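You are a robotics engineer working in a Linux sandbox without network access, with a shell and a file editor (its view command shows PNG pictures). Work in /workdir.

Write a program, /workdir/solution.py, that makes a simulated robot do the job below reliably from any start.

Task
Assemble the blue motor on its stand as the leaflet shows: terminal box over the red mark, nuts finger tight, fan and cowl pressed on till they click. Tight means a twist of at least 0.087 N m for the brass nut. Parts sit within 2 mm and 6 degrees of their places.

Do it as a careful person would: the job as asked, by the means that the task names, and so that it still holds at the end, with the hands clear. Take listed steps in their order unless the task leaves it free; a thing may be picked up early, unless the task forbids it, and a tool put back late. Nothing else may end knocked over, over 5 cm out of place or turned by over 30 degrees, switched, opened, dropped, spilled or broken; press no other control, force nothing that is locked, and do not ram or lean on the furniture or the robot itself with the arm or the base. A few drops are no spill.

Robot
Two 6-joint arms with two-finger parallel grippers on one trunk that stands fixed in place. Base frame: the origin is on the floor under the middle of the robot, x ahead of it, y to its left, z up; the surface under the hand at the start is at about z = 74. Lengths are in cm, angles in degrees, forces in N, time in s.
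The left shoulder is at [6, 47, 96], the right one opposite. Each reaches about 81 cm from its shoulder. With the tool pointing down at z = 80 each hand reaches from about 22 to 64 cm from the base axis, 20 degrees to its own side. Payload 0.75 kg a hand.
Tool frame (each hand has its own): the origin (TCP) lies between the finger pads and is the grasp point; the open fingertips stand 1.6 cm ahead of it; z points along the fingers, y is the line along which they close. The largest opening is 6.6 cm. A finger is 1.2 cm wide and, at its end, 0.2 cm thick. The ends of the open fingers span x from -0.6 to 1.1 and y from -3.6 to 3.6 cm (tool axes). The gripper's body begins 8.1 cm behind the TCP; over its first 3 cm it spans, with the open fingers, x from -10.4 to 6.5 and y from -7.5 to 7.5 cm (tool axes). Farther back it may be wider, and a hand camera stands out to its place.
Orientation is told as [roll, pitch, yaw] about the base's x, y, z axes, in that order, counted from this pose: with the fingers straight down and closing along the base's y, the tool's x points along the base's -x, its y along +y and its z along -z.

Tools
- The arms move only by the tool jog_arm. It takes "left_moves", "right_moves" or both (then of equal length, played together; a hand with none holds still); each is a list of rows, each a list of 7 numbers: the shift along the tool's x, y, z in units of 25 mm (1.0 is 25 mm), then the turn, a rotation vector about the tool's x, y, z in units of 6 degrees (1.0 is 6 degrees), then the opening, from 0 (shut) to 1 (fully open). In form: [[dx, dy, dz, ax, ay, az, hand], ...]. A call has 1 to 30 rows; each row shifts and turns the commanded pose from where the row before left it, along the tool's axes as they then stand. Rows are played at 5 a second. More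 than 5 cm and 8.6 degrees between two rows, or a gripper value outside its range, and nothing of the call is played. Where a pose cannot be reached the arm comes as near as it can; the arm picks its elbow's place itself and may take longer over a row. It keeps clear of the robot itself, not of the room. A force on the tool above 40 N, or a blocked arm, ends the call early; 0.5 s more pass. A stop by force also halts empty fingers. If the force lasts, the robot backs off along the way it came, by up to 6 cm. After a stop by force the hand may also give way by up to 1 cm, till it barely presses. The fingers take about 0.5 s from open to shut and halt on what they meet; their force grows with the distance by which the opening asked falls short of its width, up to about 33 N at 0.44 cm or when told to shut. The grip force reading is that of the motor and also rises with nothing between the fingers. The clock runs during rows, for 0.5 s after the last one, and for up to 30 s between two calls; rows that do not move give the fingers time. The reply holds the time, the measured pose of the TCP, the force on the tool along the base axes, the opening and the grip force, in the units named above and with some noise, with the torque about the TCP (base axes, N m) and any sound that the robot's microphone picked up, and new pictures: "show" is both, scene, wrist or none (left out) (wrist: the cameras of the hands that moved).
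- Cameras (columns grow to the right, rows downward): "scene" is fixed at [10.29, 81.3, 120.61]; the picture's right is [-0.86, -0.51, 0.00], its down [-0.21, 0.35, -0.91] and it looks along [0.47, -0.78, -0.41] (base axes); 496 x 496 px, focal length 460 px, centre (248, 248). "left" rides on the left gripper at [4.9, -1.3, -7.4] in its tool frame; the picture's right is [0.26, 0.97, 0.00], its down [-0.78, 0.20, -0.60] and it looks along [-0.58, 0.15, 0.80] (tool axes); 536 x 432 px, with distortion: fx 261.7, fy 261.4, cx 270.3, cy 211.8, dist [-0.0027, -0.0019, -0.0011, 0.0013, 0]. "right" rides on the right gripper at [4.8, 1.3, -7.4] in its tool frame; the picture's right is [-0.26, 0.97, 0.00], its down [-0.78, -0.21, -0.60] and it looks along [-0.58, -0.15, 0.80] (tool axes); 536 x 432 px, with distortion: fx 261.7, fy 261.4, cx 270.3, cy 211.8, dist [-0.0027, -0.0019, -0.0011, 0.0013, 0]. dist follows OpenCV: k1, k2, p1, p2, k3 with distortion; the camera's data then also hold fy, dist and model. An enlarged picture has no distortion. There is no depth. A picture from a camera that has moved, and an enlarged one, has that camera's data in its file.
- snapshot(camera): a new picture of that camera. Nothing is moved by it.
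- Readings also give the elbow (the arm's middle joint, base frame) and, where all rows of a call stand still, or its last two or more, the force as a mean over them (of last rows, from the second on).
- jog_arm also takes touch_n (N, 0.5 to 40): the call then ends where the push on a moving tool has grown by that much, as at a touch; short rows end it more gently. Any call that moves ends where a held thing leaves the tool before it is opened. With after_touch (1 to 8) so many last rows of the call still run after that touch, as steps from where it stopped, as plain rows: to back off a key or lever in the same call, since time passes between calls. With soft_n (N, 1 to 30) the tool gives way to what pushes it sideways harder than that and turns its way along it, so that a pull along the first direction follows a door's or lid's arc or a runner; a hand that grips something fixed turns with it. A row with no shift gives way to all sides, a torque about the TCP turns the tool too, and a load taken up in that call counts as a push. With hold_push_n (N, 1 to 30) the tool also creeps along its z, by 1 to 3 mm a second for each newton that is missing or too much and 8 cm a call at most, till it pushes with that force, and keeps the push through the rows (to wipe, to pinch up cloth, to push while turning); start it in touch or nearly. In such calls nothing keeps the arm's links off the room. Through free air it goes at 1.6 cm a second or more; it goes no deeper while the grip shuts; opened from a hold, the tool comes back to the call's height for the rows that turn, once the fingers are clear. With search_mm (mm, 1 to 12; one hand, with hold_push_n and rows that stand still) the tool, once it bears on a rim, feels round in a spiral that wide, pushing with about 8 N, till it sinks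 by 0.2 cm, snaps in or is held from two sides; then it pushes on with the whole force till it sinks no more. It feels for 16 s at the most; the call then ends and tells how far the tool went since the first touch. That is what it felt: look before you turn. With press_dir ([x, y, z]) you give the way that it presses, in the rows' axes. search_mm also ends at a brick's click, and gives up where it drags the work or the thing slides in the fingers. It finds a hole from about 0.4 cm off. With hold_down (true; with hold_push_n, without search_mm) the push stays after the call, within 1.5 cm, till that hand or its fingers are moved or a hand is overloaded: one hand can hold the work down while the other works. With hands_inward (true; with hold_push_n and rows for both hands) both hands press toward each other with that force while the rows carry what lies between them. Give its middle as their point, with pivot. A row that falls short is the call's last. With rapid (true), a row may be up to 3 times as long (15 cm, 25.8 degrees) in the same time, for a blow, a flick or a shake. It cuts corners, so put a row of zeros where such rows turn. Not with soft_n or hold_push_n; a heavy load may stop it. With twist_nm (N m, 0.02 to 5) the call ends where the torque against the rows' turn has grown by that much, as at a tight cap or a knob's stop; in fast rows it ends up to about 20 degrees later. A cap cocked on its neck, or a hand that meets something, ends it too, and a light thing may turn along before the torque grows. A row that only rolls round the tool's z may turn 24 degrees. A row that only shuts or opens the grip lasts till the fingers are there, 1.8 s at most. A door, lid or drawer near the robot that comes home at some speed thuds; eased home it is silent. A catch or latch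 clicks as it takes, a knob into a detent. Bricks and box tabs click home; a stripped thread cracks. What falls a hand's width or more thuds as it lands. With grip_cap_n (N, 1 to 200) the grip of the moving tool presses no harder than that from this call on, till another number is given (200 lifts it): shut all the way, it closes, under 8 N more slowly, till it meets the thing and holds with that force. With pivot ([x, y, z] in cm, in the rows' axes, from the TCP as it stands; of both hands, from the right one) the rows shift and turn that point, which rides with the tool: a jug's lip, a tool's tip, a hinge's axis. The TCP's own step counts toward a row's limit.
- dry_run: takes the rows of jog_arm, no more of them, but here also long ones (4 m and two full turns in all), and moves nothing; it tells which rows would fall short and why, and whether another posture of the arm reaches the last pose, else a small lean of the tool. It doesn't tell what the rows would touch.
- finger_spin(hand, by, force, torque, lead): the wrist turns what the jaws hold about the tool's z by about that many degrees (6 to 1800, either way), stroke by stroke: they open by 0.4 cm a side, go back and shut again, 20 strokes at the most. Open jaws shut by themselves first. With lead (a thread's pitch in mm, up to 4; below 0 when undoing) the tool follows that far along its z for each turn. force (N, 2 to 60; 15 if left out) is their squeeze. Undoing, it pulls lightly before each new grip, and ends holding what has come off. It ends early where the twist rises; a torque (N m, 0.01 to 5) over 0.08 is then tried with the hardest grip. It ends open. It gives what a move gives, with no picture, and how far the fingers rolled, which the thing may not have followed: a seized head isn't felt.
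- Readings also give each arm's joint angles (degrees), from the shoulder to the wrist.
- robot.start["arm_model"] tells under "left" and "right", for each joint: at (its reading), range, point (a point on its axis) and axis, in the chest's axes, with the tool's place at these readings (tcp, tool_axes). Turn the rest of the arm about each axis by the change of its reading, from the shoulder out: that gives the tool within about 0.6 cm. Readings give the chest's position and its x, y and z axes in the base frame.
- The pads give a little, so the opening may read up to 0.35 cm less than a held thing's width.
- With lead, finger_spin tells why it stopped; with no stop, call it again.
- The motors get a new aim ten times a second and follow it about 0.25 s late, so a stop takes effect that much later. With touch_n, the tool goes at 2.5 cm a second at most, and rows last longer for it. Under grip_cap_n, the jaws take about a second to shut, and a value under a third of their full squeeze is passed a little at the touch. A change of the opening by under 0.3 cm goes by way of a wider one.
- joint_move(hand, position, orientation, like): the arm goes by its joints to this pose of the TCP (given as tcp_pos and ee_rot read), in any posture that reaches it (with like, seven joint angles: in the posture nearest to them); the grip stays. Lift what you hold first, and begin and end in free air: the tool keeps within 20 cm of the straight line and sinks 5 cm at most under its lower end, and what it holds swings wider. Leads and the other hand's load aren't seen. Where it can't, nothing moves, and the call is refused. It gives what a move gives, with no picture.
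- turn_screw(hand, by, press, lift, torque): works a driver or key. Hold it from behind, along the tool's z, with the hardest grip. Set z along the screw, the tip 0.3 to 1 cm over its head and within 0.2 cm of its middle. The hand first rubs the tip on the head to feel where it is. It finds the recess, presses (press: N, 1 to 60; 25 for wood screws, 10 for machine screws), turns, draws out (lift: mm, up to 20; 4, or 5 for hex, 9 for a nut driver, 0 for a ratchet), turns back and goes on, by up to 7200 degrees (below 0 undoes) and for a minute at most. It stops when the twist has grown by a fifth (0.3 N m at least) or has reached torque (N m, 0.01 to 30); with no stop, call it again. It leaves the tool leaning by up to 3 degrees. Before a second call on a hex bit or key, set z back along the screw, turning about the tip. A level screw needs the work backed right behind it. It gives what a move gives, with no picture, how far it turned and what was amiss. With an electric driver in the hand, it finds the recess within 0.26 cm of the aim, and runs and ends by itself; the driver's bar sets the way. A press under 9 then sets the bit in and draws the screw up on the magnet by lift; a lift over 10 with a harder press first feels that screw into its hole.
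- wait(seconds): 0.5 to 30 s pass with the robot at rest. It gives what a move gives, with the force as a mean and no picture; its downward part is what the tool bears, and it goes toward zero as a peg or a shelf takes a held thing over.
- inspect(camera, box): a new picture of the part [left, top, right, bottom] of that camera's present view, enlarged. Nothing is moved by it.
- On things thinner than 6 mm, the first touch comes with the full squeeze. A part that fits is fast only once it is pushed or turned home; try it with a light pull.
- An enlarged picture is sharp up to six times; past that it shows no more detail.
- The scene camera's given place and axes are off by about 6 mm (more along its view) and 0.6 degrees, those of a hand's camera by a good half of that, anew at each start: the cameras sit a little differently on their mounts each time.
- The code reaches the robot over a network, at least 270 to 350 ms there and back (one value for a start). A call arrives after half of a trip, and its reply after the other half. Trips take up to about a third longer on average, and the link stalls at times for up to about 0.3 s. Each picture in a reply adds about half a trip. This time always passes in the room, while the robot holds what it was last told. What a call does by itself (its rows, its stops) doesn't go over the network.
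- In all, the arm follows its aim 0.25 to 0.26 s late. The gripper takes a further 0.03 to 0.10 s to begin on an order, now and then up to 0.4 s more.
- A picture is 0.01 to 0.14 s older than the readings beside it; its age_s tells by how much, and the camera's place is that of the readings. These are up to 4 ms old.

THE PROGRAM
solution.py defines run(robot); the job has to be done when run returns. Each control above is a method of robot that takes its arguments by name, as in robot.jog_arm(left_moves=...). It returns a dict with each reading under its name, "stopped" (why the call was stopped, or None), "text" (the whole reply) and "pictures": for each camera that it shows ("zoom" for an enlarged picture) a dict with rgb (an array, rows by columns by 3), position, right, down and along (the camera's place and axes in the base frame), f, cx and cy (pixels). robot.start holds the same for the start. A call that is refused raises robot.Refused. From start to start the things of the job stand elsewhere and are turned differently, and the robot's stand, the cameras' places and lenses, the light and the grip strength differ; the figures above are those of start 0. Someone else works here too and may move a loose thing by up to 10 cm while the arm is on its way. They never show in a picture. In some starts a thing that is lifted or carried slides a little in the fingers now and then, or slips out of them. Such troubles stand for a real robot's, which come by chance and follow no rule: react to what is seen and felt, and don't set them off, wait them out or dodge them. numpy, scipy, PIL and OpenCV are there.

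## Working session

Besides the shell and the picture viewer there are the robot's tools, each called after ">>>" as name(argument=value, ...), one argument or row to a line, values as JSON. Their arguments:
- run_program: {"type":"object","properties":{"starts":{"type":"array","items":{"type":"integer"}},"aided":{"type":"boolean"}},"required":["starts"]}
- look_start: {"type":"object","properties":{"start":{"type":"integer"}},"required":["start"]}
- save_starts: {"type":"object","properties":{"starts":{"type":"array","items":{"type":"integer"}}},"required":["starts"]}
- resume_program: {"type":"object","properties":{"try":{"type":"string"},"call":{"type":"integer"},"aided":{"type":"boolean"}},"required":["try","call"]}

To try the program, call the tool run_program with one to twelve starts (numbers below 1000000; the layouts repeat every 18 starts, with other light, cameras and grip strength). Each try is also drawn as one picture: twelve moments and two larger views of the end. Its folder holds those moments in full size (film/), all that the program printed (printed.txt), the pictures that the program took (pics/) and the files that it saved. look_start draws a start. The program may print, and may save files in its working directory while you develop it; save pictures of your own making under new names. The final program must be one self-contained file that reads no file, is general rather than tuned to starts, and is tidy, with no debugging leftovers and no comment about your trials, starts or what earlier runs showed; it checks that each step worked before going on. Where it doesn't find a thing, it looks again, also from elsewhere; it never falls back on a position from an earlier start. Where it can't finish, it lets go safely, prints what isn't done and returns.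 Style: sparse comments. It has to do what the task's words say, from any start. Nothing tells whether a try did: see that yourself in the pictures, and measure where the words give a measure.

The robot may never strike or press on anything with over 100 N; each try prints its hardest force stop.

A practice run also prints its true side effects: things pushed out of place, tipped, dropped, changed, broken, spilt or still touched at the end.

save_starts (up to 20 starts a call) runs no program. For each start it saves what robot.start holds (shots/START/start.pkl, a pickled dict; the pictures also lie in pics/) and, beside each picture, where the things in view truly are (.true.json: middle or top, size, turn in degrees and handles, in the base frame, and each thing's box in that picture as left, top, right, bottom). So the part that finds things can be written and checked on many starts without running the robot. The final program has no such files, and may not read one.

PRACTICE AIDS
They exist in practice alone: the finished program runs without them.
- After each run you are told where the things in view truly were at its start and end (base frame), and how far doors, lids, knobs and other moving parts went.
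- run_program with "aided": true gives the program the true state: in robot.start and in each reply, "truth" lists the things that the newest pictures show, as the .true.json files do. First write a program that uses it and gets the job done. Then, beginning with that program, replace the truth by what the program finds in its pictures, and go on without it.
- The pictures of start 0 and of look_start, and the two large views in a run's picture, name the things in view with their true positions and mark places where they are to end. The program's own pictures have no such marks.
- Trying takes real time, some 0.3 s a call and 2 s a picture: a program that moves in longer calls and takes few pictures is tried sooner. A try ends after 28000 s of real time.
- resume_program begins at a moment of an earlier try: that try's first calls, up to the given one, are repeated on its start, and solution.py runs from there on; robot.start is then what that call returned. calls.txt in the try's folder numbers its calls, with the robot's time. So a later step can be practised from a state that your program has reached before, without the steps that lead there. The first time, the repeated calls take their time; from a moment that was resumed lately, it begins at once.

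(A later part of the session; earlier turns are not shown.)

```bash
cd /workdir && cat src/a_geom.py src/b_parts.py
```

```text
"""Assembles the induction motor on its stand. Lengths are in cm, angles in degrees."""
import heapq
import math
from collections import namedtuple

import cv2
import numpy as np
from scipy.linalg import block_diag
from scipy.spatial import ConvexHull
from scipy.spatial.transform import Rotation

BENCH = 74.0
UP = np.array([0.0, 0.0, 1.0])


# ---------------------------------------------------------------- frames

def norm(v):
    return float(np.linalg.norm(v))


def unit(v):
    v = np.asarray(v, float)
    return v / (np.linalg.norm(v, axis=-1, keepdims=True) + 1e-12)


def wrap(angle, period=360.0):
    return (angle + period / 2) % period - period / 2


def heading(v):
    return math.degrees(math.atan2(v[1], v[0]))


def angle_between(a, b):
    return math.degrees(math.acos(np.clip(unit(a) @ unit(b), -1, 1)))


def rot(vector):
    return cv2.Rodrigues(np.radians(np.asarray(vector, float)))[0]


def rotvec(R):
    v = np.array([R[2, 1] - R[1, 2], R[0, 2] - R[2, 0], R[1, 0] - R[0, 1]]) / 2
    cos = (np.trace(R[:3, :3]) - 1) / 2
    if cos < -0.99:
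        return np.degrees(Rotation.from_matrix(R[:3, :3]).as_rotvec())
    return unit(v) * math.degrees(math.atan2(norm(v), cos))


def rot_y(a):
    c, s = math.cos(math.radians(a)), math.sin(math.radians(a))
    return np.array([[c, 0, s], [0, 1, 0], [-s, 0, c]])


def rot_z(a):
    c, s = math.cos(math.radians(a)), math.sin(math.radians(a))
    return np.array([[c, -s, 0], [s, c, 0], [0, 0, 1]])


def swing(a, b):
    """The least rotation that takes direction a to direction b."""
    return rot(unit(np.cross(a, b)) * angle_between(a, b))


def frame(p=(0, 0, 0), R=None):
    T = np.eye(4)
    T[:3, 3] = p
    if R is not None:
        T[:3, :3] = R
    return T


def inv(T):
    return frame(-T[:3, :3].T @ T[:3, 3], T[:3, :3].T)


def carry(T, points):
    return np.asarray(points, float) @ T[:3, :3].T + T[:3, 3]


def shifted(T, d):
    return frame(d) @ T


def nudged(T, d):
    """T shifted by d[:3] and turned by d[3:] about its own origin, along the outer axes."""
    return frame(T[:3, 3] + d[:3], rot(d[3:]) @ T[:3, :3])


def gap_to(A, B):
    """The nudge that takes A to B."""
    return np.r_[B[:3, 3] - A[:3, 3], rotvec(B[:3, :3] @ A[:3, :3].T)]


# ---------------------------------------------------------------- shapes

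def ring(radius, z, n):
    a = (np.arange(n) + 0.5) * 2 * np.pi / n
    return np.c_[radius * np.cos(a), radius * np.sin(a), np.full(n, z)]


class Shape:
    """Turned solids and convex prisms along the local z axis, with their edges."""

    def __init__(self, spacing):
        self.spacing = spacing
        self.creases = np.zeros((0, 11))
        self.flanks = np.zeros((0, 7))
        self.skins = np.zeros((0, 6))
        self.hulls = []
        self.labels = []
        self.spots = {}

    def _crease(self, points, tangents, outward, weight, label):
        n = len(points)
        self.labels.append(label)
        rows = np.c_[points, np.broadcast_to(tangents, (n, 3)), np.broadcast_to(outward, (n, 3)),
                     np.full(n, weight), np.full(n, len(self.labels) - 1)]
        self.creases = np.r_[self.creases, rows]

    def turned(self, profile, at=(0, 0), weight=1.0):
        """The profile runs up the outside and down the inside: (radius, z[, edge weight])."""
        pts = np.array([p[:2] for p in profile], float)
        along = unit(np.diff(pts, axis=0))
        normals = np.c_[along[:, 1], -along[:, 0]]
        for i, (r, z) in enumerate(pts):
            w = weight * (profile[i][2] if len(profile[i]) > 2 else 1)
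            if r > 0 and w > 0:
                a = np.linspace(0, 2 * np.pi, max(14, int(2 * np.pi * r / self.spacing)), endpoint=False)
                out = np.c_[np.cos(a), np.sin(a), 0 * a]
                nr, nz = unit(normals[max(i - 1, 0)] + normals[min(i, len(normals) - 1)])
                self._crease(out * r + [*at, z], np.cross(UP, out), out * nr + UP * nz, w, ('ring', r, z))
        for (r0, z0), (r1, z1) in zip(pts, pts[1:]):
            self.skins = np.r_[self.skins, [[*at, r0, z0, r1, z1]]]
            n = int((z1 - z0) / self.spacing)
            if n > 0 and weight > 0:
                self.labels.append(('flank', r0, z0))
                rows = [[*at, r0 + (r1 - r0) * t, z0 + (z1 - z0) * t, (r1 - r0) / (z1 - z0), weight,
                         len(self.labels) - 1] for t in (np.arange(n) + 0.5) / n]
                self.flanks = np.r_[self.flanks, rows]
        return self

    def line(self, a, b, outward=UP, weight=1.0):
        a, b = np.array(a, float), np.array(b, float)
        n = max(2, int(norm(b - a) / self.spacing))
        t = (np.arange(n)[:, None] + 0.8) / (n + 0.6)
        side = unit(np.array(outward) * [1, 1, 0])
        self._crease(a + (b - a) * t, unit(b - a), unit(outward), weight,
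                     ('line', round(a @ side, 3), (a[2] + b[2]) / 2))
        return self

    def prism(self, corners, z0, z1, weights=(1, 1, 1)):
        """Corners run anticlockwise; the weights are those of the bottom, upright and top edges."""
        c = np.c_[np.array(corners, float), np.zeros(len(corners))]
        after = np.roll(c, -1, axis=0)
        out = unit(np.cross(after - c, UP))
        self.hulls.append(np.r_[np.c_[out, (out * c).sum(1)], [[0, 0, 1, z1], [0, 0, -1, -z0]]])
        for i, (a, b) in enumerate(zip(c, after)):
            edges = ((a + UP * z0, b + UP * z0, out[i] - 0.01 * UP), (a + UP * z0, a + UP * z1, out[i] + out[i - 1]),
                     (a + UP * z1, b + UP * z1, out[i] + UP))
            for edge, w in zip(edges, weights):
                if w > 0:
                    self.line(*edge, w)
        return self

    def box(self, x0, x1, y0, y1, z0, z1, weights=(1, 1, 1)):
        return self.prism([(x0, y0), (x1, y0), (x1, y1), (x0, y1)], z0, z1, weights)

    def hull(self, points):
        self.hulls.append(ConvexHull(points).equations * [1, 1, 1, -1])
        return self

    def paint(self, colour, radius, z, at=(0, 0)):
        """A ring of points at which the surface has this colour."""
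        self.spots[colour] = np.r_[self.spots.get(colour, np.zeros((0, 3))), ring(radius, z, 8) + [*at, 0]]
        return self

    def outline(self, eye):
        """Edge samples that the eye sees, as rows: point, tangent, outward direction, weight, edge number."""
        rows = [self.creases]
        f = self.flanks
        towards = eye[:2] - f[:, :2]
        cos = (f[:, 2] + f[:, 4] * (eye[2] - f[:, 3])) / (np.linalg.norm(towards, axis=1) + 1e-9)
        keep = np.abs(cos) < 0.9
        f, towards, cos = f[keep], towards[keep], cos[keep]
        for side in (-1, 1):
            a = np.arctan2(towards[:, 1], towards[:, 0]) + side * np.arccos(cos)
            out = np.c_[np.cos(a), np.sin(a), 0 * a]
            rows.append(np.c_[f[:, [0, 1, 3]] + out * f[:, 2:3], unit(out * f[:, 4:5] + UP), out, f[:, 5:7]])
        rows = np.concatenate(rows)
        return rows[~self.hides(rows[:, :3] + 0.02 * rows[:, 6:9] + 0.003 * UP, eye)]

    def hides(self, points, eye):
        """Which points have this shape between them and the eye."""
        d = eye - points
        d[np.abs(d) < 1e-7] = 1e-7
        x, y, r0, z0, r1, z1 = self.skins.T
        px, py, pz = points[:, 0:1] - x, points[:, 1:2] - y, points[:, 2:3] - z0
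        dx, dy, dz = d[:, 0:1], d[:, 1:2], d[:, 2:3]
        flat = np.abs(z1 - z0) < 1e-6
        t = -pz / dz
        r = np.hypot(px + t * dx, py + t * dy)
        hit = flat & (t > 0) & (t < 1) & ((r - r0) * (r - r1) < 0)
        slope = (r1 - r0) / np.where(flat, 1, z1 - z0)
        radius, rate = r0 + slope * pz, slope * dz
        a = dx * dx + dy * dy - rate * rate + 1e-12
        b = px * dx + py * dy - radius * rate
        square = b * b - a * (px * px + py * py - radius * radius)
        root = np.sqrt(np.maximum(square, 0))
        for t in ((-b - root) / a, (-b + root) / a):
            z = pz + t * dz
            hit |= (square > 0) & (t > 0) & (t < 1) & (z * (z - z1 + z0) < 0)
        hidden = hit.any(1)
        for planes in self.hulls:
            rate = d @ planes[:, :3].T + 1e-12
            t = (planes[:, 3] - points @ planes[:, :3].T) / rate
            hidden |= np.where(rate < 0, t, 0).max(1, initial=0) < np.where(rate > 0, t, 1).min(1, initial=1)
        return hidden


# ---------------------------------------------------------------- the parts

DECK = BENCH + 4.1
TRAY_TOP = BENCH + 1.0
RODS = [(3.677 * x, 3.677 * y) for x, y in ((1, 1), (-1, -1), (1, -1), (-1, 1))]
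CUP = (0, 5.85)


def stand_shape():
    """Origin in the middle of the base plate's top; x points to the red mark."""
    s = Shape(0.3).box(-7, 7, -7, 7, -4.1, -0.7, (0.2, 0.3, 0.5))
    s.box(-5.52, 5.52, -5.52, 5.52, -0.7, -0.22, (0, 0, 0.3))
    s.box(-4.7, 4.7, -4.7, 4.7, -0.3, -0.02, (0, 0, 1)).box(3.9, 4.72, -1.4, 1.4, 0, 0.02, (0, 0, 1))
    s.turned([(3.6, 0), (3.6, 0.22), (3.52, 0.3, 0), (3.35, 0.3), (3.35, 0)], weight=0.5)
    s.turned([(1.71, 0), (1.71, 0.86), (1.42, 0.87, 0), (1.35, 0.81), (1.33, 0, 0), (0.6, 0), (0, 0)])
    for x, y in RODS:
        s.turned([(0.273, 0), (0.273, 7.97, 0), (0.21, 8.05), (0, 8.05)], (x, y))
        s.turned([(0.36, -0.7, 0), (0.36, -0.63), (0, -0.63)], (6.2 * np.sign(x), 6.2 * np.sign(y)))
    return s.paint('red', 0.1, 0.06, (4.3, 0.7)).paint('red', 0.1, 0.06, (4.3, -0.7)).paint('grey', 2.6, 0.05)


def stator_shape():
    """x points to the terminal box, y to the capacitor's cup."""
    s = Shape(0.25).turned([(4.0, 0, 0.3), (4.0, 6.6), (3.64, 6.57), (3.64, 4.6, 0), (3.46, 4.6, 0), (3.46, 5.53, 0.3),
                            (3.16, 5.84, 0.5), (2.52, 5.84, 0.5), (2.22, 5.53, 0.5), (2.2, 4.7, 0), (2.1, 4.7, 0),
                            (2.1, 1.0, 0)])
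    for at in RODS:
        for z in (0, 5.7):
            s.turned([(0.74, z, 0.5), (0.74, z + 0.89), (0.43, z + 0.9, 0.5), (0.365, z + 0.83), (0.36, z, 0)], at, 1.5)
    s.turned([(1.5, 1.2, 0), (1.5, 3.48), (1.31, 3.46), (1.31, 1.4, 0), (0, 1.4)], CUP)
    s.box(3.8, 6.1, -1.96, 1.96, 1.7, 5.35, (0, 0.2, 0.2))
    return s.paint('blue', 3.82, 6.65).paint('blue', 4.05, 6.1).paint('brown', 2.8, 5.9).paint('dark', 0.8, 3.5, CUP)


def shield_shape():
    s = Shape(0.25).turned([(3.6, 0, 0), (3.6, 0.22, 0), (4.2, 0.22, 0.5), (4.2, 0.78), (3.88, 0.8, 0.3),
                            (3.88, 1.08, 0.3), (3.61, 1.15, 0.3), (3.61, 0.8, 0.3), (1.8, 0.8), (1.79, 2.06),
                            (0.58, 2.04, 2), (0.57, 1.0, 0)])
    for at in RODS:
        s.turned([(0.72, 0.22, 0.5), (0.72, 0.78), (0.44, 0.8, 0.5), (0.36, 0.71), (0.36, 0.22, 0)], at, 1.5)
    return s.paint('grey', 2.9, 0.85).paint('grey', 1.3, 2.1)


def cowl_shape():
    slots = [(r, 3.1, 0.4) for r in (3.43, 3.1, 2.79, 2.46, 2.14, 1.82)]
    s = Shape(0.25).turned([(4.2, 0.05), (4.2, 3.1), *slots, (1.49, 3.1), (1.49, 4.1), (0, 4.1)])
    return s.paint('blue', 3.8, 3.15).paint('blue', 0.9, 4.15)


def fan_shape():
    s = Shape(0.15).turned([(3.4, 0, 0.5), (3.4, 0.15), (0.9, 0.15, 0), (0.9, 2.07, 1.5), (0.48, 2.1), (0.41, 2.02),
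                            (0.41, 0, 0)])
    return s.paint('grey', 2.6, 0.2).paint('grey', 0.7, 2.15)


def rotor_shape():
    s = Shape(0.15).turned([(0, 0), (0.5, 0), (0.5, 4.65), (1.65, 4.65), (2.0, 5.1), (2.0, 7.96), (1.7, 8.37, 0.5),
                            (0.7, 8.38), (0.7, 9.68), (0.5, 9.7, 0.5), (0.5, 11.68), (0.4, 11.72, 0.5), (0.4, 13.46),
                            (0, 13.5)])
    return s.paint('dark', 2.05, 7.2).paint('dark', 2.05, 6.0).paint('grey', 1.3, 8.45)


def capacitor_shape():
    s = Shape(0.15).turned([(0, 0), (1.25, 0), (1.25, 3.58), (1.25, 4.39), (1.25, 5.05), (1.05, 5.21), (0, 5.21)])
    return s.paint('dark', 0.6, 5.26).paint('dark', 1.3, 4.0).paint('pale', 1.3, 2.2)


def bearing_shape():
    s = Shape(0.1).turned([(0.5, 0, 0.5), (1.3, 0, 0.5), (1.3, 0.79), (1.08, 0.81, 1.5), (0.71, 0.81), (0.51, 0.78),
                           (0.5, 0, 0)])
    return s.paint('red', 0.9, 0.85)


def spacer_shape():
    s = Shape(0.1).turned([(0.72, 0, 0), (1.25, 0), (1.25, 0.4), (0.8, 0.4), (0.72, 0, 0)])
    return s.paint('brass', 1.02, 0.44)


def washer_shape():
    s = Shape(0.06).turned([(0.35, 0, 0), (0.7, 0, 0.5), (0.7, 0.2), (0.35, 0.2, 0.7), (0.35, 0, 0)])
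    return s.paint('grey', 0.53, 0.24)


def nut_shape():
    """The flats face x."""
    corners = [rot_z(30 + 60 * i)[:2, 0] * 0.693 for i in range(6)]
    s = Shape(0.07).prism(corners, 0, 1.1, (0.7, 0.7, 1)).turned([(0.4, 1.1, 0), (0.315, 1.1, 1.5), (0, 1.1)])
    return s.paint('brass', 0.47, 1.14)


def block_shape():
    s = Shape(0.3).box(-3.45, 3.45, -3.45, 3.45, 0.2, 5.35, (0.5, 0.3, 0.5)).box(-4.4, 4.4, -4.4, 4.4, 0, 0.2, (0, 0, 1))
    s.turned([(1, 5.35, 0), (0.58, 5.35, 3), (0, 5.35)])
    return s.paint('dark', 0.2, 5.4).paint('brown', 2.0, 5.4)


def fingertip_shape(side):
    """One finger's end in the tool's frame, with the jaws shut."""
    tip = np.array([(-0.17, -0.02, 1.58), (0.83, -0.02, 1.58), (0.83, 0.15, 1.58), (-0.17, 0.15, 1.58)]) * [1, side, 1]
    top = np.array([(-0.97, 0.2, -0.6), (1.25, 0.2, -0.6), (1.25, 1.15, -0.6), (-0.97, 1.15, -0.6)]) * [1, side, 1]
    s = Shape(0.1).hull(np.r_[tip, top])
    for i in range(4):
        s.line(tip[i], top[i], np.sign(tip[i] - tip.mean(0)))
        s.line(tip[i], tip[i - 1], unit(tip[i] + tip[i - 1] - 2 * tip.mean(0)) + UP)
    return s


FINGERTIPS = {side: fingertip_shape(side) for side in (-1, 1)}
# Sections of a finger: z, x from, x to, y from, y to.
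FINGER = np.array([(1.58, -0.17, 0.83, 0, 0.17), (-0.6, -0.97, 1.25, 0.2, 1.15), (-3.2, -1.9, 1.85, 0.4, 2.0),
                   (-4.0, -2.2, 2.6, 0.45, 2.15), (-5.6, -2.4, 2.6, 0.45, 2.15), (-7.3, -1.9, 1.9, 0.45, 2.3)])
FINGER_POINTS = np.array([(x0 + (x1 - x0) * t, y, z) for a, b in zip(FINGER, FINGER[1:])
                          for z, x0, x1, y0, y1 in np.linspace(a, b, int((a[0] - b[0]) / 0.5), endpoint=False)
                          for t in np.linspace(0, 1, int(2.5 + (x1 - x0) / 0.8)) for y in (y0, y1)])
# Boxes round the gripper's body and cameras: least and greatest x, y, z.
BODY = np.array([[(-3.7, -7.6, -12), (3.7, 7.6, -7.3)], [(3.5, -2.3, -11), (6.6, 2.3, -6.2)],
                 [(-11.9, -2.5, -16), (-3, 2.5, -8.6)], [(-4, -4, -24), (4, 4, -12)]])
BODY_CORNERS = np.array([(box[i, 0], box[j, 1], box[k, 2]) for box in BODY for i, j, k in np.ndindex(2, 2, 2)])


class Kind:
    """A sort of part. Its bulk is a list of upright cylinders: x, y, radius, z from, z to."""

    def __init__(self, name, shape, bulk, period=0, levels=(BENCH,), lying=None, weight=0.0):
        self.name, self.shape, self.period, self.levels, self.lying = name, shape, period, levels, lying
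        self.bulk, self.weight = np.array(bulk, float), weight
        self.radius = float(max(np.hypot(x, y) + r for x, y, r, _, _ in bulk))
        self.height = float(self.bulk[:, 4].max())
        self.span = math.hypot(self.radius, self.height / 2)
        self.relay = 2.5 if self.span > 2 and name != 'rotor' else 12
        self.cloud = np.concatenate([ring(r, z, int(5 + 4 * r)) + [x, y, 0] for x, y, r, z0, z1 in bulk
                                     for z in np.linspace(z0, z1, int(2 + (z1 - z0) / 2))])


SMALL_LEVELS = (TRAY_TOP, BENCH)
STAND = Kind('stand', stand_shape(), [(0, 0, 1.72, 0, 0.87), (0, 0, 7.3, -4, 0), *[(x, y, 0.28, 0, 8.05) for x, y in RODS],
                                      *[(1.25 * x, 1.25 * y, 3.2, -4, -0.5) for x, y in RODS]], 360, (DECK,))
STATOR = Kind('stator', stator_shape(), [(0, 0, 4.15, 0, 6.6), (*CUP, 1.5, 1.2, 3.5), (5.1, 1, 1.15, 1.7, 5.35),
                                         (5.1, -1, 1.15, 1.7, 5.35), *[(x, y, 0.75, 0, 6.6) for x, y in RODS]], 360,
              weight=0.8)
SHIELD = Kind('end shield', shield_shape(), [(0, 0, 4.2, 0, 0.8), (0, 0, 1.8, 0, 2.1),
                                             *[(x, y, 0.72, 0.2, 0.8) for x, y in RODS]], 90)
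COWL = Kind('cowl', cowl_shape(), [(0, 0, 4.2, 0, 3.1), (0, 0, 1.5, 3.1, 4.1)])
FAN = Kind('fan', fan_shape(), [(0, 0, 3.4, 0, 1.15), (0, 0, 0.9, 0, 2.1)])
ROTOR = Kind('rotor', rotor_shape(), [(0, 0, 0.5, 0, 13.5), (0, 0, 2.0, 4.7, 8.35)], 0, (BENCH, BENCH + 0.7), 2.0, 0.35)
CAPACITOR = Kind('capacitor', capacitor_shape(), [(0, 0, 1.25, 0, 5.2)], lying=1.25)
BEARING = Kind('bearing', bearing_shape(), [(0, 0, 1.3, 0, 0.8)], levels=SMALL_LEVELS)
SPACER = Kind('spacer ring', spacer_shape(), [(0, 0, 1.25, 0, 0.4)], levels=(TRAY_TOP + 0.7, *SMALL_LEVELS))
WASHER = Kind('washer', washer_shape(), [(0, 0, 0.7, 0, 0.2)], levels=(TRAY_TOP + 0.9, *SMALL_LEVELS))
NUT = Kind('nut', nut_shape(), [(0, 0, 0.69, 0, 1.1)], 60, SMALL_LEVELS, lying=0.6)
BLOCK = Kind('wooden block', block_shape(), [(0, 0, 5.8, 0, 0.2), *[(x / 2, y / 2, 2.3, 0, 5.35) for x, y in RODS]], 90)
NEEDED = {STATOR: 1, COWL: 1, SHIELD: 1, FAN: 1, ROTOR: 1, CAPACITOR: 1, BLOCK: 1, BEARING: 2, SPACER: 1, NUT: 4, WASHER: 4}


def spread(xy, z, tilt, turn):
    return np.diag(np.square([xy, xy, z, tilt, tilt, turn]))


class Thing:
    """A part and its pose, told relative to what carries it: 'bench', 'stand', 'left' or 'right'."""

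    def __init__(self, kind, anchor, local, doubt=None, shape=None):
        self.kind, self.anchor, self.local, self.doubt = kind, anchor, local, doubt
        self.shape = shape or kind.shape
        self.match = self.seen = self.tint = 0.0
```

```bash
cd /workdir && cat src/c_vision.py src/d_arm.py
```

```text
# ---------------------------------------------------------------- pictures

class View:
    """One picture, with the best known pose of its camera."""

    def __init__(self, picture):
        self.f, self.centre = picture['f'], np.array([picture['cx'], picture['cy']])
        self.rgb = np.ascontiguousarray(picture['rgb'])
        if 'dist' in picture:
            ideal = np.array([[self.f, 0, self.centre[0]], [0, self.f, self.centre[1]], [0, 0, 1]])
            lens = ideal.copy()
            lens[1, 1] = picture['fy']
            maps = cv2.initUndistortRectifyMap(lens, np.array(picture['dist'], float), None, ideal,
                                               self.rgb.shape[1::-1], cv2.CV_32FC1)
            self.rgb = cv2.remap(self.rgb, *maps, cv2.INTER_CUBIC, borderMode=cv2.BORDER_REPLICATE)
        u, _, vt = np.linalg.svd(np.array([picture['right'], picture['down'], picture['along']], float).T)
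        self.read = frame(picture['position'], u @ vt)
        self.pose = self.read
        self.size = np.array(self.rgb.shape[1::-1])
        self.free = np.ones(self.rgb.shape[:2], np.uint8)
        self.cache = {}
        tone = cv2.GaussianBlur(np.log(self.rgb.astype(np.float32) + 30), (0, 0), 0.9)
        self.gx = cv2.Sobel(tone, cv2.CV_32F, 1, 0, scale=0.125)
        self.gy = cv2.Sobel(tone, cv2.CV_32F, 0, 1, scale=0.125)
        self.grain = max(0.005, float(np.median(np.sqrt((self.gx[::3, ::3] ** 2 + self.gy[::3, ::3] ** 2).sum(2)))))

    def lens(self):
        return self.f, self.centre, self.size, self.read

    def pixels(self, local):
        return self.centre + self.f * local[..., :2] / np.maximum(local[..., 2:], 0.3)

    def project(self, points):
        return self.pixels(carry(inv(self.pose), points))

    def shows(self, uv, margin=3):
        inside = ((uv > margin) & (uv < self.size - 1 - margin)).all(-1)
        at = np.clip(np.rint(uv).astype(int), 0, self.size - 1)
        return inside & (self.free[at[..., 1], at[..., 0]] > 0)

    def normals(self, local, tangents):
        t = tangents[:, :2] - local[:, :2] / local[:, 2:] * tangents[:, 2:]
        return unit(np.c_[-t[:, 1], t[:, 0]])

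    def edges_across(self, uv, normals, reach):
        """Places and strengths of the edges met along each normal."""
        steps = np.arange(-reach - 1, reach + 2)
        at = (uv[:, None] + normals[:, None] * steps[:, None]).astype(np.float32)
        gx, gy = (cv2.remap(g, at, None, cv2.INTER_LINEAR) for g in (self.gx, self.gy))
        nx, ny = normals[:, 0, None, None], normals[:, 1, None, None]
        across = np.sqrt(((gx * nx + gy * ny) ** 2).sum(2))
        along = np.sqrt(((gy * nx - gx * ny) ** 2).sum(2))[:, 1:-1]
        before, here, after = across[:, :-2], across[:, 1:-1], across[:, 2:]
        peak = (here >= before) & (here > after) & (here > 2 * along) & (here > 1.8 * self.grain)
        peak &= cv2.remap(self.free, at, None, cv2.INTER_NEAREST)[:, 1:-1] > 0
        offset = steps[1:-1] + peak * 0.5 * (before - after) / (before - 2 * here + after - 1e-9)
        return offset, peak * here ** 2 / (here ** 2 + (5 * self.grain) ** 2)

    def field(self, blur):
        """Edge directions as doubled angles, so that they can be blurred and summed."""
        blur = round(1.4 ** round(math.log(max(blur, 0.7), 1.4)), 1)
        if blur not in self.cache:
            xx, yy, xy = (self.gx ** 2).sum(2), (self.gy ** 2).sum(2), (self.gx * self.gy).sum(2)
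            scale = self.free / (xx + yy + (4 * self.grain) ** 2)
            self.cache[blur] = cv2.GaussianBlur(np.dstack([(xx - yy) * scale, 2 * xy * scale]), (0, 0), blur)
        return self.cache[blur]

    def colour(self, name):
        if name not in self.cache:
            r, g, b = cv2.split(np.log(cv2.GaussianBlur(self.rgb, (0, 0), 0.7).astype(np.float32) + 6))
            light = g - np.median(g[self.free > 0])
            tests = {'grey': lambda: np.minimum(np.minimum(0.4 - r + b, 0.25 + r - b), light + 0.9),
                     'pale': lambda: np.minimum(np.minimum(0.52 - r + b, 0.25 + r - b), light + 0.7),
                     'blue': lambda: b - r - 0.25,
                     'red': lambda: np.minimum(r - g - 0.35, r - 2 * g + b - 0.15),
                     'brass': lambda: np.minimum(g - b - 0.55, 3 * g - 2 * r - b - 0.1),
                     'brown': lambda: r - b - 0.3,
                     'dark': lambda: -0.3 - light}
            self.cache[name] = np.clip(0.5 + tests[name]() / 0.16, 0, 1).astype(np.float32)
        return self.cache[name]

    def edges_of(self, shape, M, blockers=()):
        """The outline that the picture should show of a shape at M in the camera's frame."""
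        rows = shape.outline(inv(M)[:3, 3])
        local = carry(M, rows[:, :3])
        keep = self.shows(self.pixels(local))
        lifted = carry(M, rows[:, :3] + 0.03 * rows[:, 6:9] + 0.03 * UP)
        for other, N in blockers:
            keep[keep] = ~other.hides(carry(inv(N), lifted[keep]), inv(N)[:3, 3])
        return rows[keep], rows[keep, 9].sum() / (rows[:, 9].sum() + 1e-9)

    def tint(self, shape, M, shifts=np.zeros((1, 3))):
        """How well the colours agree, for each shift of the shape."""
        worst, counted = np.ones(len(shifts)), np.zeros(len(shifts))
        for name, spots in shape.spots.items():
            spots = spots[~shape.hides(spots, inv(M)[:3, 3])]
            if len(spots):
                uv = self.pixels(carry(M, spots) + shifts[:, None]).astype(np.float32)
                shown = self.shows(uv)
                hits = cv2.remap(self.colour(name), uv, None, cv2.INTER_LINEAR) * shown
                worst = np.minimum(worst, (hits.sum(1) + 0.3) / (shown.sum(1) + 0.5))
                counted += shown.sum(1)
        return worst * (counted >= 4)

    def likeness(self, rows, M, shifts, blur):
        """How well the edges agree, for each shift of the outline."""
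        rows = rows[::len(rows) // 160 + 1]
        local = carry(M, rows[:, :3])
        nx, ny = self.normals(local, rows[:, 3:6] @ M[:3, :3].T).T
        pattern = np.c_[nx * nx - ny * ny, 2 * nx * ny] * rows[:, 9:10] / rows[:, 9].sum()
        uv = self.pixels(local.astype(np.float32) + shifts[:, None].astype(np.float32)).astype(np.float32)
        return cv2.remap(self.field(blur), uv, None, cv2.INTER_LINEAR).reshape(len(shifts), -1) @ pattern.ravel()

    def candidates(self, shape, rests, centre, radius, step, count):
        """The likeliest poses of a shape that lies in one of the given ways near centre."""
        into = inv(self.pose)
        tile = min(2 * radius, 8.0)
        line = np.arange(-tile / 2 + step / 2, tile / 2, step)
        grid = np.array([(x, y, 0) for x in line for y in line])
        shifts = grid @ into[:3, :3].T
        n = math.ceil(2 * radius / tile)
        found = []
        for i, j in np.ndindex(n, n):
            middle = np.r_[centre[:2] + (np.array([i, j]) - (n - 1) / 2) * tile, 0]
            for rest in rests:
                M = into @ shifted(rest, middle)
                if M[2, 3] < 5 or (np.abs(self.pixels(M[:3, 3]) - self.size / 2) >
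                                   self.size / 2 + (tile + 4) * self.f / M[2, 3]).any():
                    continue
                tint = self.tint(shape, M, shifts)
                keep = np.flatnonzero(tint > 0.45)
                if len(keep):
                    blur = max(0.7, 0.5 * step * self.f / M[2, 3])
                    score = self.likeness(shape.outline(inv(M)[:3, 3]), M, shifts[keep], blur) * tint[keep]
                    score *= math.hypot(1, blur / 2)
                    found += [(score[k], shifted(rest, middle + grid[keep[k]])) for k in np.argsort(-score)[:25]]
        best = []
        for _, T in sorted(found, key=lambda f: -f[0]):
            if all(norm(T[:3, 3] - B[:3, 3]) > 3 * step or np.trace(T[:3, :3].T @ B[:3, :3]) < 2 for B in best):
                best.append(T)
                if len(best) == count:
                    break
        return best


# ---------------------------------------------------------------- the arms

POINT_DOWN = np.diag([-1.0, 1.0, -1.0])
ELBOW = np.array([5.955, 0, 30.0])
FOREARM, WRIST, WIDEST = 30.0, 19.975, 6.6
TIP = np.array([0.3, 0, 1.4])
JOINT_LOW = np.array([-120, -80, 10, -110, 12, -166])
JOINT_HIGH = np.array([120, 66.5, 165, 110, 122, 166])


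class Trouble(Exception):
    """A step did not work out."""


def attitude(yaw, lean):
    """Fingers down, their tips swung forward by lean about the line along which they close."""
    return rot_z(yaw) @ rot_y(-lean) @ POINT_DOWN


def weight_of(load):
    return load.kind.weight if load else 0.0


def longest_stretch(weight):
    """How far the wrist may be from the shoulder; a straighter arm would stop on its own friction."""
    return 59.3 - 1.2 * weight


class Hand:
    """Kinematics, readings and motion of one arm. Poses are true ones unless they are called read or aim."""

    def __init__(self, robot, name, errors):
        self.robot, self.name, self.errors = robot, name, errors
        self.side = 1 if name == 'right' else -1
        self.shoulder = np.array([6, -47 * self.side, 96.0])
        self.take(robot.start)
        self.mount = inv(self.forward(self.q)) @ View(robot.start['pictures'][name]).read
        self.aim, self.drift = self.forward(self.q), math.inf
        self.opening, self.way = 1.0, np.zeros(6)
        self.load, self.strength = None, 120.0
        self.heard = ''

    def forward(self, q):
        upper = rot_z(self.side * q[0]) @ rot_y(q[1])
        fore = upper @ rot_y(q[2])
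        R = fore @ rot_z(self.side * q[3]) @ rot_y(q[4]) @ rot_z(self.side * q[5])
        return frame(self.shoulder + upper @ ELBOW + fore[:, 2] * FOREARM + R[:, 2] * WRIST, R)

    def wrist(self, T):
        return T[..., :3, 3] - WRIST * T[..., :3, 2] - self.shoulder

    def stretch(self, T):
        return np.linalg.norm(self.wrist(T), axis=-1)

    def inverse(self, T):
        """The joint angles for a pose, or for a stack of poses."""
        w, full = self.wrist(T), self.stretch(T)
        a, crook = norm(ELBOW), math.atan2(ELBOW[0], ELBOW[2])
        d = np.clip(full, 1, a + FOREARM - 0.01)
        bend = np.arccos((d * d - a * a - FOREARM ** 2) / (2 * a * FOREARM)) + crook
        lift = np.arccos(w[..., 2] / full) - np.arccos((d * d + a * a - FOREARM ** 2) / (2 * a * d)) - crook
        yaw = np.arctan2(w[..., 1], w[..., 0])
        cy, sy, cp, sp = (f(angle)[..., None] for angle in (yaw, lift + bend) for f in (np.cos, np.sin))
        out, y, up = cy * T[..., 0, :] + sy * T[..., 1, :], cy * T[..., 1, :] - sy * T[..., 0, :], T[..., 2, :]
        x, z = cp * out - sp * up, sp * out + cp * up
        return np.degrees(np.stack([self.side * yaw, lift, bend, self.side * np.arctan2(y[..., 2], x[..., 2]),
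                                    np.arccos(np.clip(z[..., 2], -1, 1)), self.side * np.arctan2(z[..., 1], -z[..., 0])], -1))

    def reaches(self, T, stretch=59.6):
        q = self.inverse(T)
        return (self.stretch(T) < stretch) & (T[..., 0, 3] > 21) & ((q > JOINT_LOW) & (q < JOINT_HIGH)).all(-1)

    def leaned_to_reach(self, T, stretch=59.9):
        """T, with the tool leaned about its tip as far as reaching it needs."""
        axis = unit(np.cross(T[:3, 3] - self.shoulder, UP))
        for lean in sorted(range(-70, 70), key=abs):
            leaned = nudged(T, np.r_[0, 0, 0, axis * lean])
            if self.reaches(leaned, stretch):
                return leaned
        raise Trouble(f'the {self.name} arm does not reach there')

    def jacobian(self, q):
        T = self.forward(q)
        return np.array([gap_to(T, self.forward(q + d)) for d in np.eye(6) * 0.01]).T * 100

    def joints_at(self, read, q):
        """Sharpens the coarsely told joint angles with the finely told pose."""
        weights = np.array([150, 150, 150, 30, 30, 30])[:, None]
        J = self.jacobian(q) * weights
        return q + np.linalg.solve(J.T @ J + np.eye(6) * 100, J.T @ (gap_to(self.forward(q), read) * weights[:, 0]))

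    def take(self, reply):
        key = self.name + '_'
        R = Rotation.from_euler('xyz', reply[key + 'ee_rot'], degrees=True).as_matrix() @ POINT_DOWN
        self.q = self.joints_at(frame(reply[key + 'tcp_pos'], R), np.delete(reply[key + 'joint angles'], 2))
        self.gap = reply[key + 'finger_gap']
        self.force = np.array(reply.get(key + 'mean force', reply[key + 'force']))
        self.torque = np.array(reply[key + 'wrist_torque'])

    def play_of(self, q, errors=None):
        """True less read joint angles: fixed offsets, sag under the arm's weight, and what was last seen on top."""
        e = self.errors if errors is None else errors
        upper, fore, tool = np.sin(np.radians([q[1] + 11, q[1] + q[2], q[1] + q[2] + q[4]]))
        return e[:6] + e[15:21] + [0, e[12] * (upper + 0.7 * fore - 1.3), e[13] * (fore - 1), 0, e[14] * tool, 0]

    def tool(self, q=None, errors=None):
        q = self.q if q is None else q
        return self.forward(q + self.play_of(q, errors))

    def eye(self, errors=None):
        """The camera in the tool's frame."""
        return nudged(self.mount, (self.errors if errors is None else errors)[6:12])

    def joints_for(self, T):
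        q = self.inverse(T)
        return q - self.play_of(q)

    def send(self, aims, openings=None, **options):
        """Plays the aims as rows and tells why the arm stopped early, if it did."""
        rows, ends, at = [], [], self.aim
        for aim, opening in zip(aims, openings or [self.opening] * len(aims)):
            move, start = gap_to(at, aim), at
            n = max(1, math.ceil(norm(move[:3]) / 4.5), math.ceil(norm(move[3:]) / 8.2))
            for i in range(1, n + 1):
                end = nudged(start, move * i / n)
                step = inv(at) @ end
                rows.append([*map(float, step[:3, 3] / 2.5), *map(float, rotvec(step) / 6), float(opening)])
                ends.append(end)
                at = end
        for first in range(0, len(rows), 30):
            batch = rows[first:first + 30]
            reply = self.robot.jog_arm(**{self.name + '_moves': batch}, **options)
            self.take(reply)
            self.heard += reply['text']
            self.drift += 1
            self.aim, self.opening = ends[first + len(batch) - 1], batch[-1][6]
            why = reply['stopped'] or next((key for key in reply if 'out of reach' in key), None)
            if why:
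                self.aim, self.drift = self.forward(self.q), math.inf
                return why
        return None

    def resync(self):
        """Makes the commanded pose a known one again; only for free air."""
        angles = Rotation.from_matrix(self.aim[:3, :3] @ POINT_DOWN).as_euler('xyz', degrees=True)
        try:
            self.take(self.robot.joint_move(hand=self.name, position=self.aim[:3, 3].tolist(),
                                            orientation=angles.tolist(), like=np.insert(self.q, 2, 0).tolist()))
            self.drift = 0
        except self.robot.Refused:
            pass

    def lead(self, q, way):
        """How far the aims have to run ahead of joints that turn this way, against sag and friction."""
        weight = weight_of(self.load)
        sag = np.array([0, 0.75 + 0.01 * q[1] + 1.6 * weight, 0.45 + 0.15 * weight, 0, 0.15, 0])
        return way * np.array([0.09, 0.5 + 0.01 * q[1] + 0.4 * weight, 0.45, 0.15, 0.2, 0.2]) - sag

    def lifts(self, T, load):
        """Whether the shoulder can raise the arm and the load at T; its strength is a moment in kg cm."""
        wrist, tool, centre = (np.linalg.norm((T @ frame(point))[..., :2, 3] - self.shoulder[:2], axis=-1)
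                               for point in (-WRIST * UP, 0 * UP, carry(load.local, UP * load.kind.height / 2)))
        elbow = norm(ELBOW) * np.sin(np.radians(self.inverse(T)[..., 1] + 11))
        return 0.8 * elbow + 1.01 * wrist + 0.36 * tool + load.kind.weight * centre < self.strength

    def spared(self, poses, load):
        """The poses, moved outward wherever the shoulder is too loaded to rise, so that the elbow lifts alone."""
        result = poses[:1]
        for T in poses[1:]:
            lift = self.inverse(result[-1])[1]
            if weight_of(load) and self.inverse(T)[1] < lift and not self.lifts(result[-1], load):
                elbow, wrist = rot_y(lift) @ ELBOW, self.wrist(T)
                reach = elbow[0] + math.sqrt(max(FOREARM ** 2 - (wrist[2] - elbow[2]) ** 2, 0))
                T = shifted(T, unit(wrist * [1, 1, 0]) * (reach - norm(wrist[:2])))
            result.append(T)
        return result

    def follow(self, poses, **options):
        aims, last = [], self.q
        for wanted, T in zip(poses, self.spared([self.tool(), *poses], self.load)[1:]):
            q = self.joints_for(T)
            self.way = np.where(np.abs(q - last) > 0.05, np.sign(q - last), self.way)
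            self.way[1] *= T is wanted
            aims.append(self.forward(q + self.lead(q, self.way)))
            last = q
        return self.send(aims + aims[-1:], **options)

    def line_to(self, T, step=0.5, **options):
        start = self.tool()
        way = gap_to(start, T)
        n = int(max(norm(way[:3]) / step, norm(way[3:]) / 3)) + 1
        return self.follow([nudged(start, way * i / n) for i in range(1, n + 1)], **options)

    def slide(self, shift, step=0.2, turn=np.zeros(3), about=TIP, **options):
        """Shifts the aim, sideways first. Small turns are carried out in lumps, so most slides have none."""
        parts = np.linspace(0, 1, max(2, math.ceil(norm(shift) / step)) + 1)[1:]
        start, back = self.aim @ frame(about), frame(-about)
        return self.send([nudged(start, np.r_[shift, turn] * np.minimum(np.array([2, 2, 1, 2, 2, 2]) * u, 1)) @ back
                          for u in (*parts, 1)], **options)

    def lower(self, point, goal, askew=math.inf):
        """Brings a point of the tool down to where it is at the goal, in ever shorter legs, steering on the readings."""
        free = self.force[2]
        for _ in range(9):
            off = gap_to(self.tool() @ frame(point), goal @ frame(point))
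            log('   off', rot_z(-heading(goal[:3, 3] - self.shoulder)) @ off[:3], off[3:], self.force[2])
            if self.force[2] > free + 9 or off[2] > -0.12:
                break
            far = off[2] < -0.45
            if self.slide(off[:3] * [0.85, 0.85, 0.55 if far else 1], turn=off[3:] * (far and norm(off[3:]) > askew),
                          about=point):
                break
        return carry(goal, point) - carry(self.tool(), point)

    def home_in(self, point, goal, within, askew=math.inf):
        """Lowers the tool to the goal, and does it over again from a little higher if it ends beside it."""
        for _ in range(2):
            off = self.lower(point, goal, askew)
            if norm(off[:2]) < within:
                return off
            self.line_to(shifted(self.tool(), UP * 1.0))
        return self.lower(point, goal, askew)

    def stir(self, radius, sink=0.0):
        """Circles out to the radius and back, so that a part that rests on a rim slips in."""
        turns = np.linspace(0, 1, 25)[1:]
        return self.send([shifted(self.aim, rot_z(1440 * u)[:, 0] * radius * math.sin(math.pi * u) ** 0.5 - UP * sink * u)
                          for u in (*turns, 1)])

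    def set_gap(self, gap, **options):
        self.send([self.aim] * 3, [float(np.clip(gap / WIDEST, 0, 1))] * 3, **options)
```

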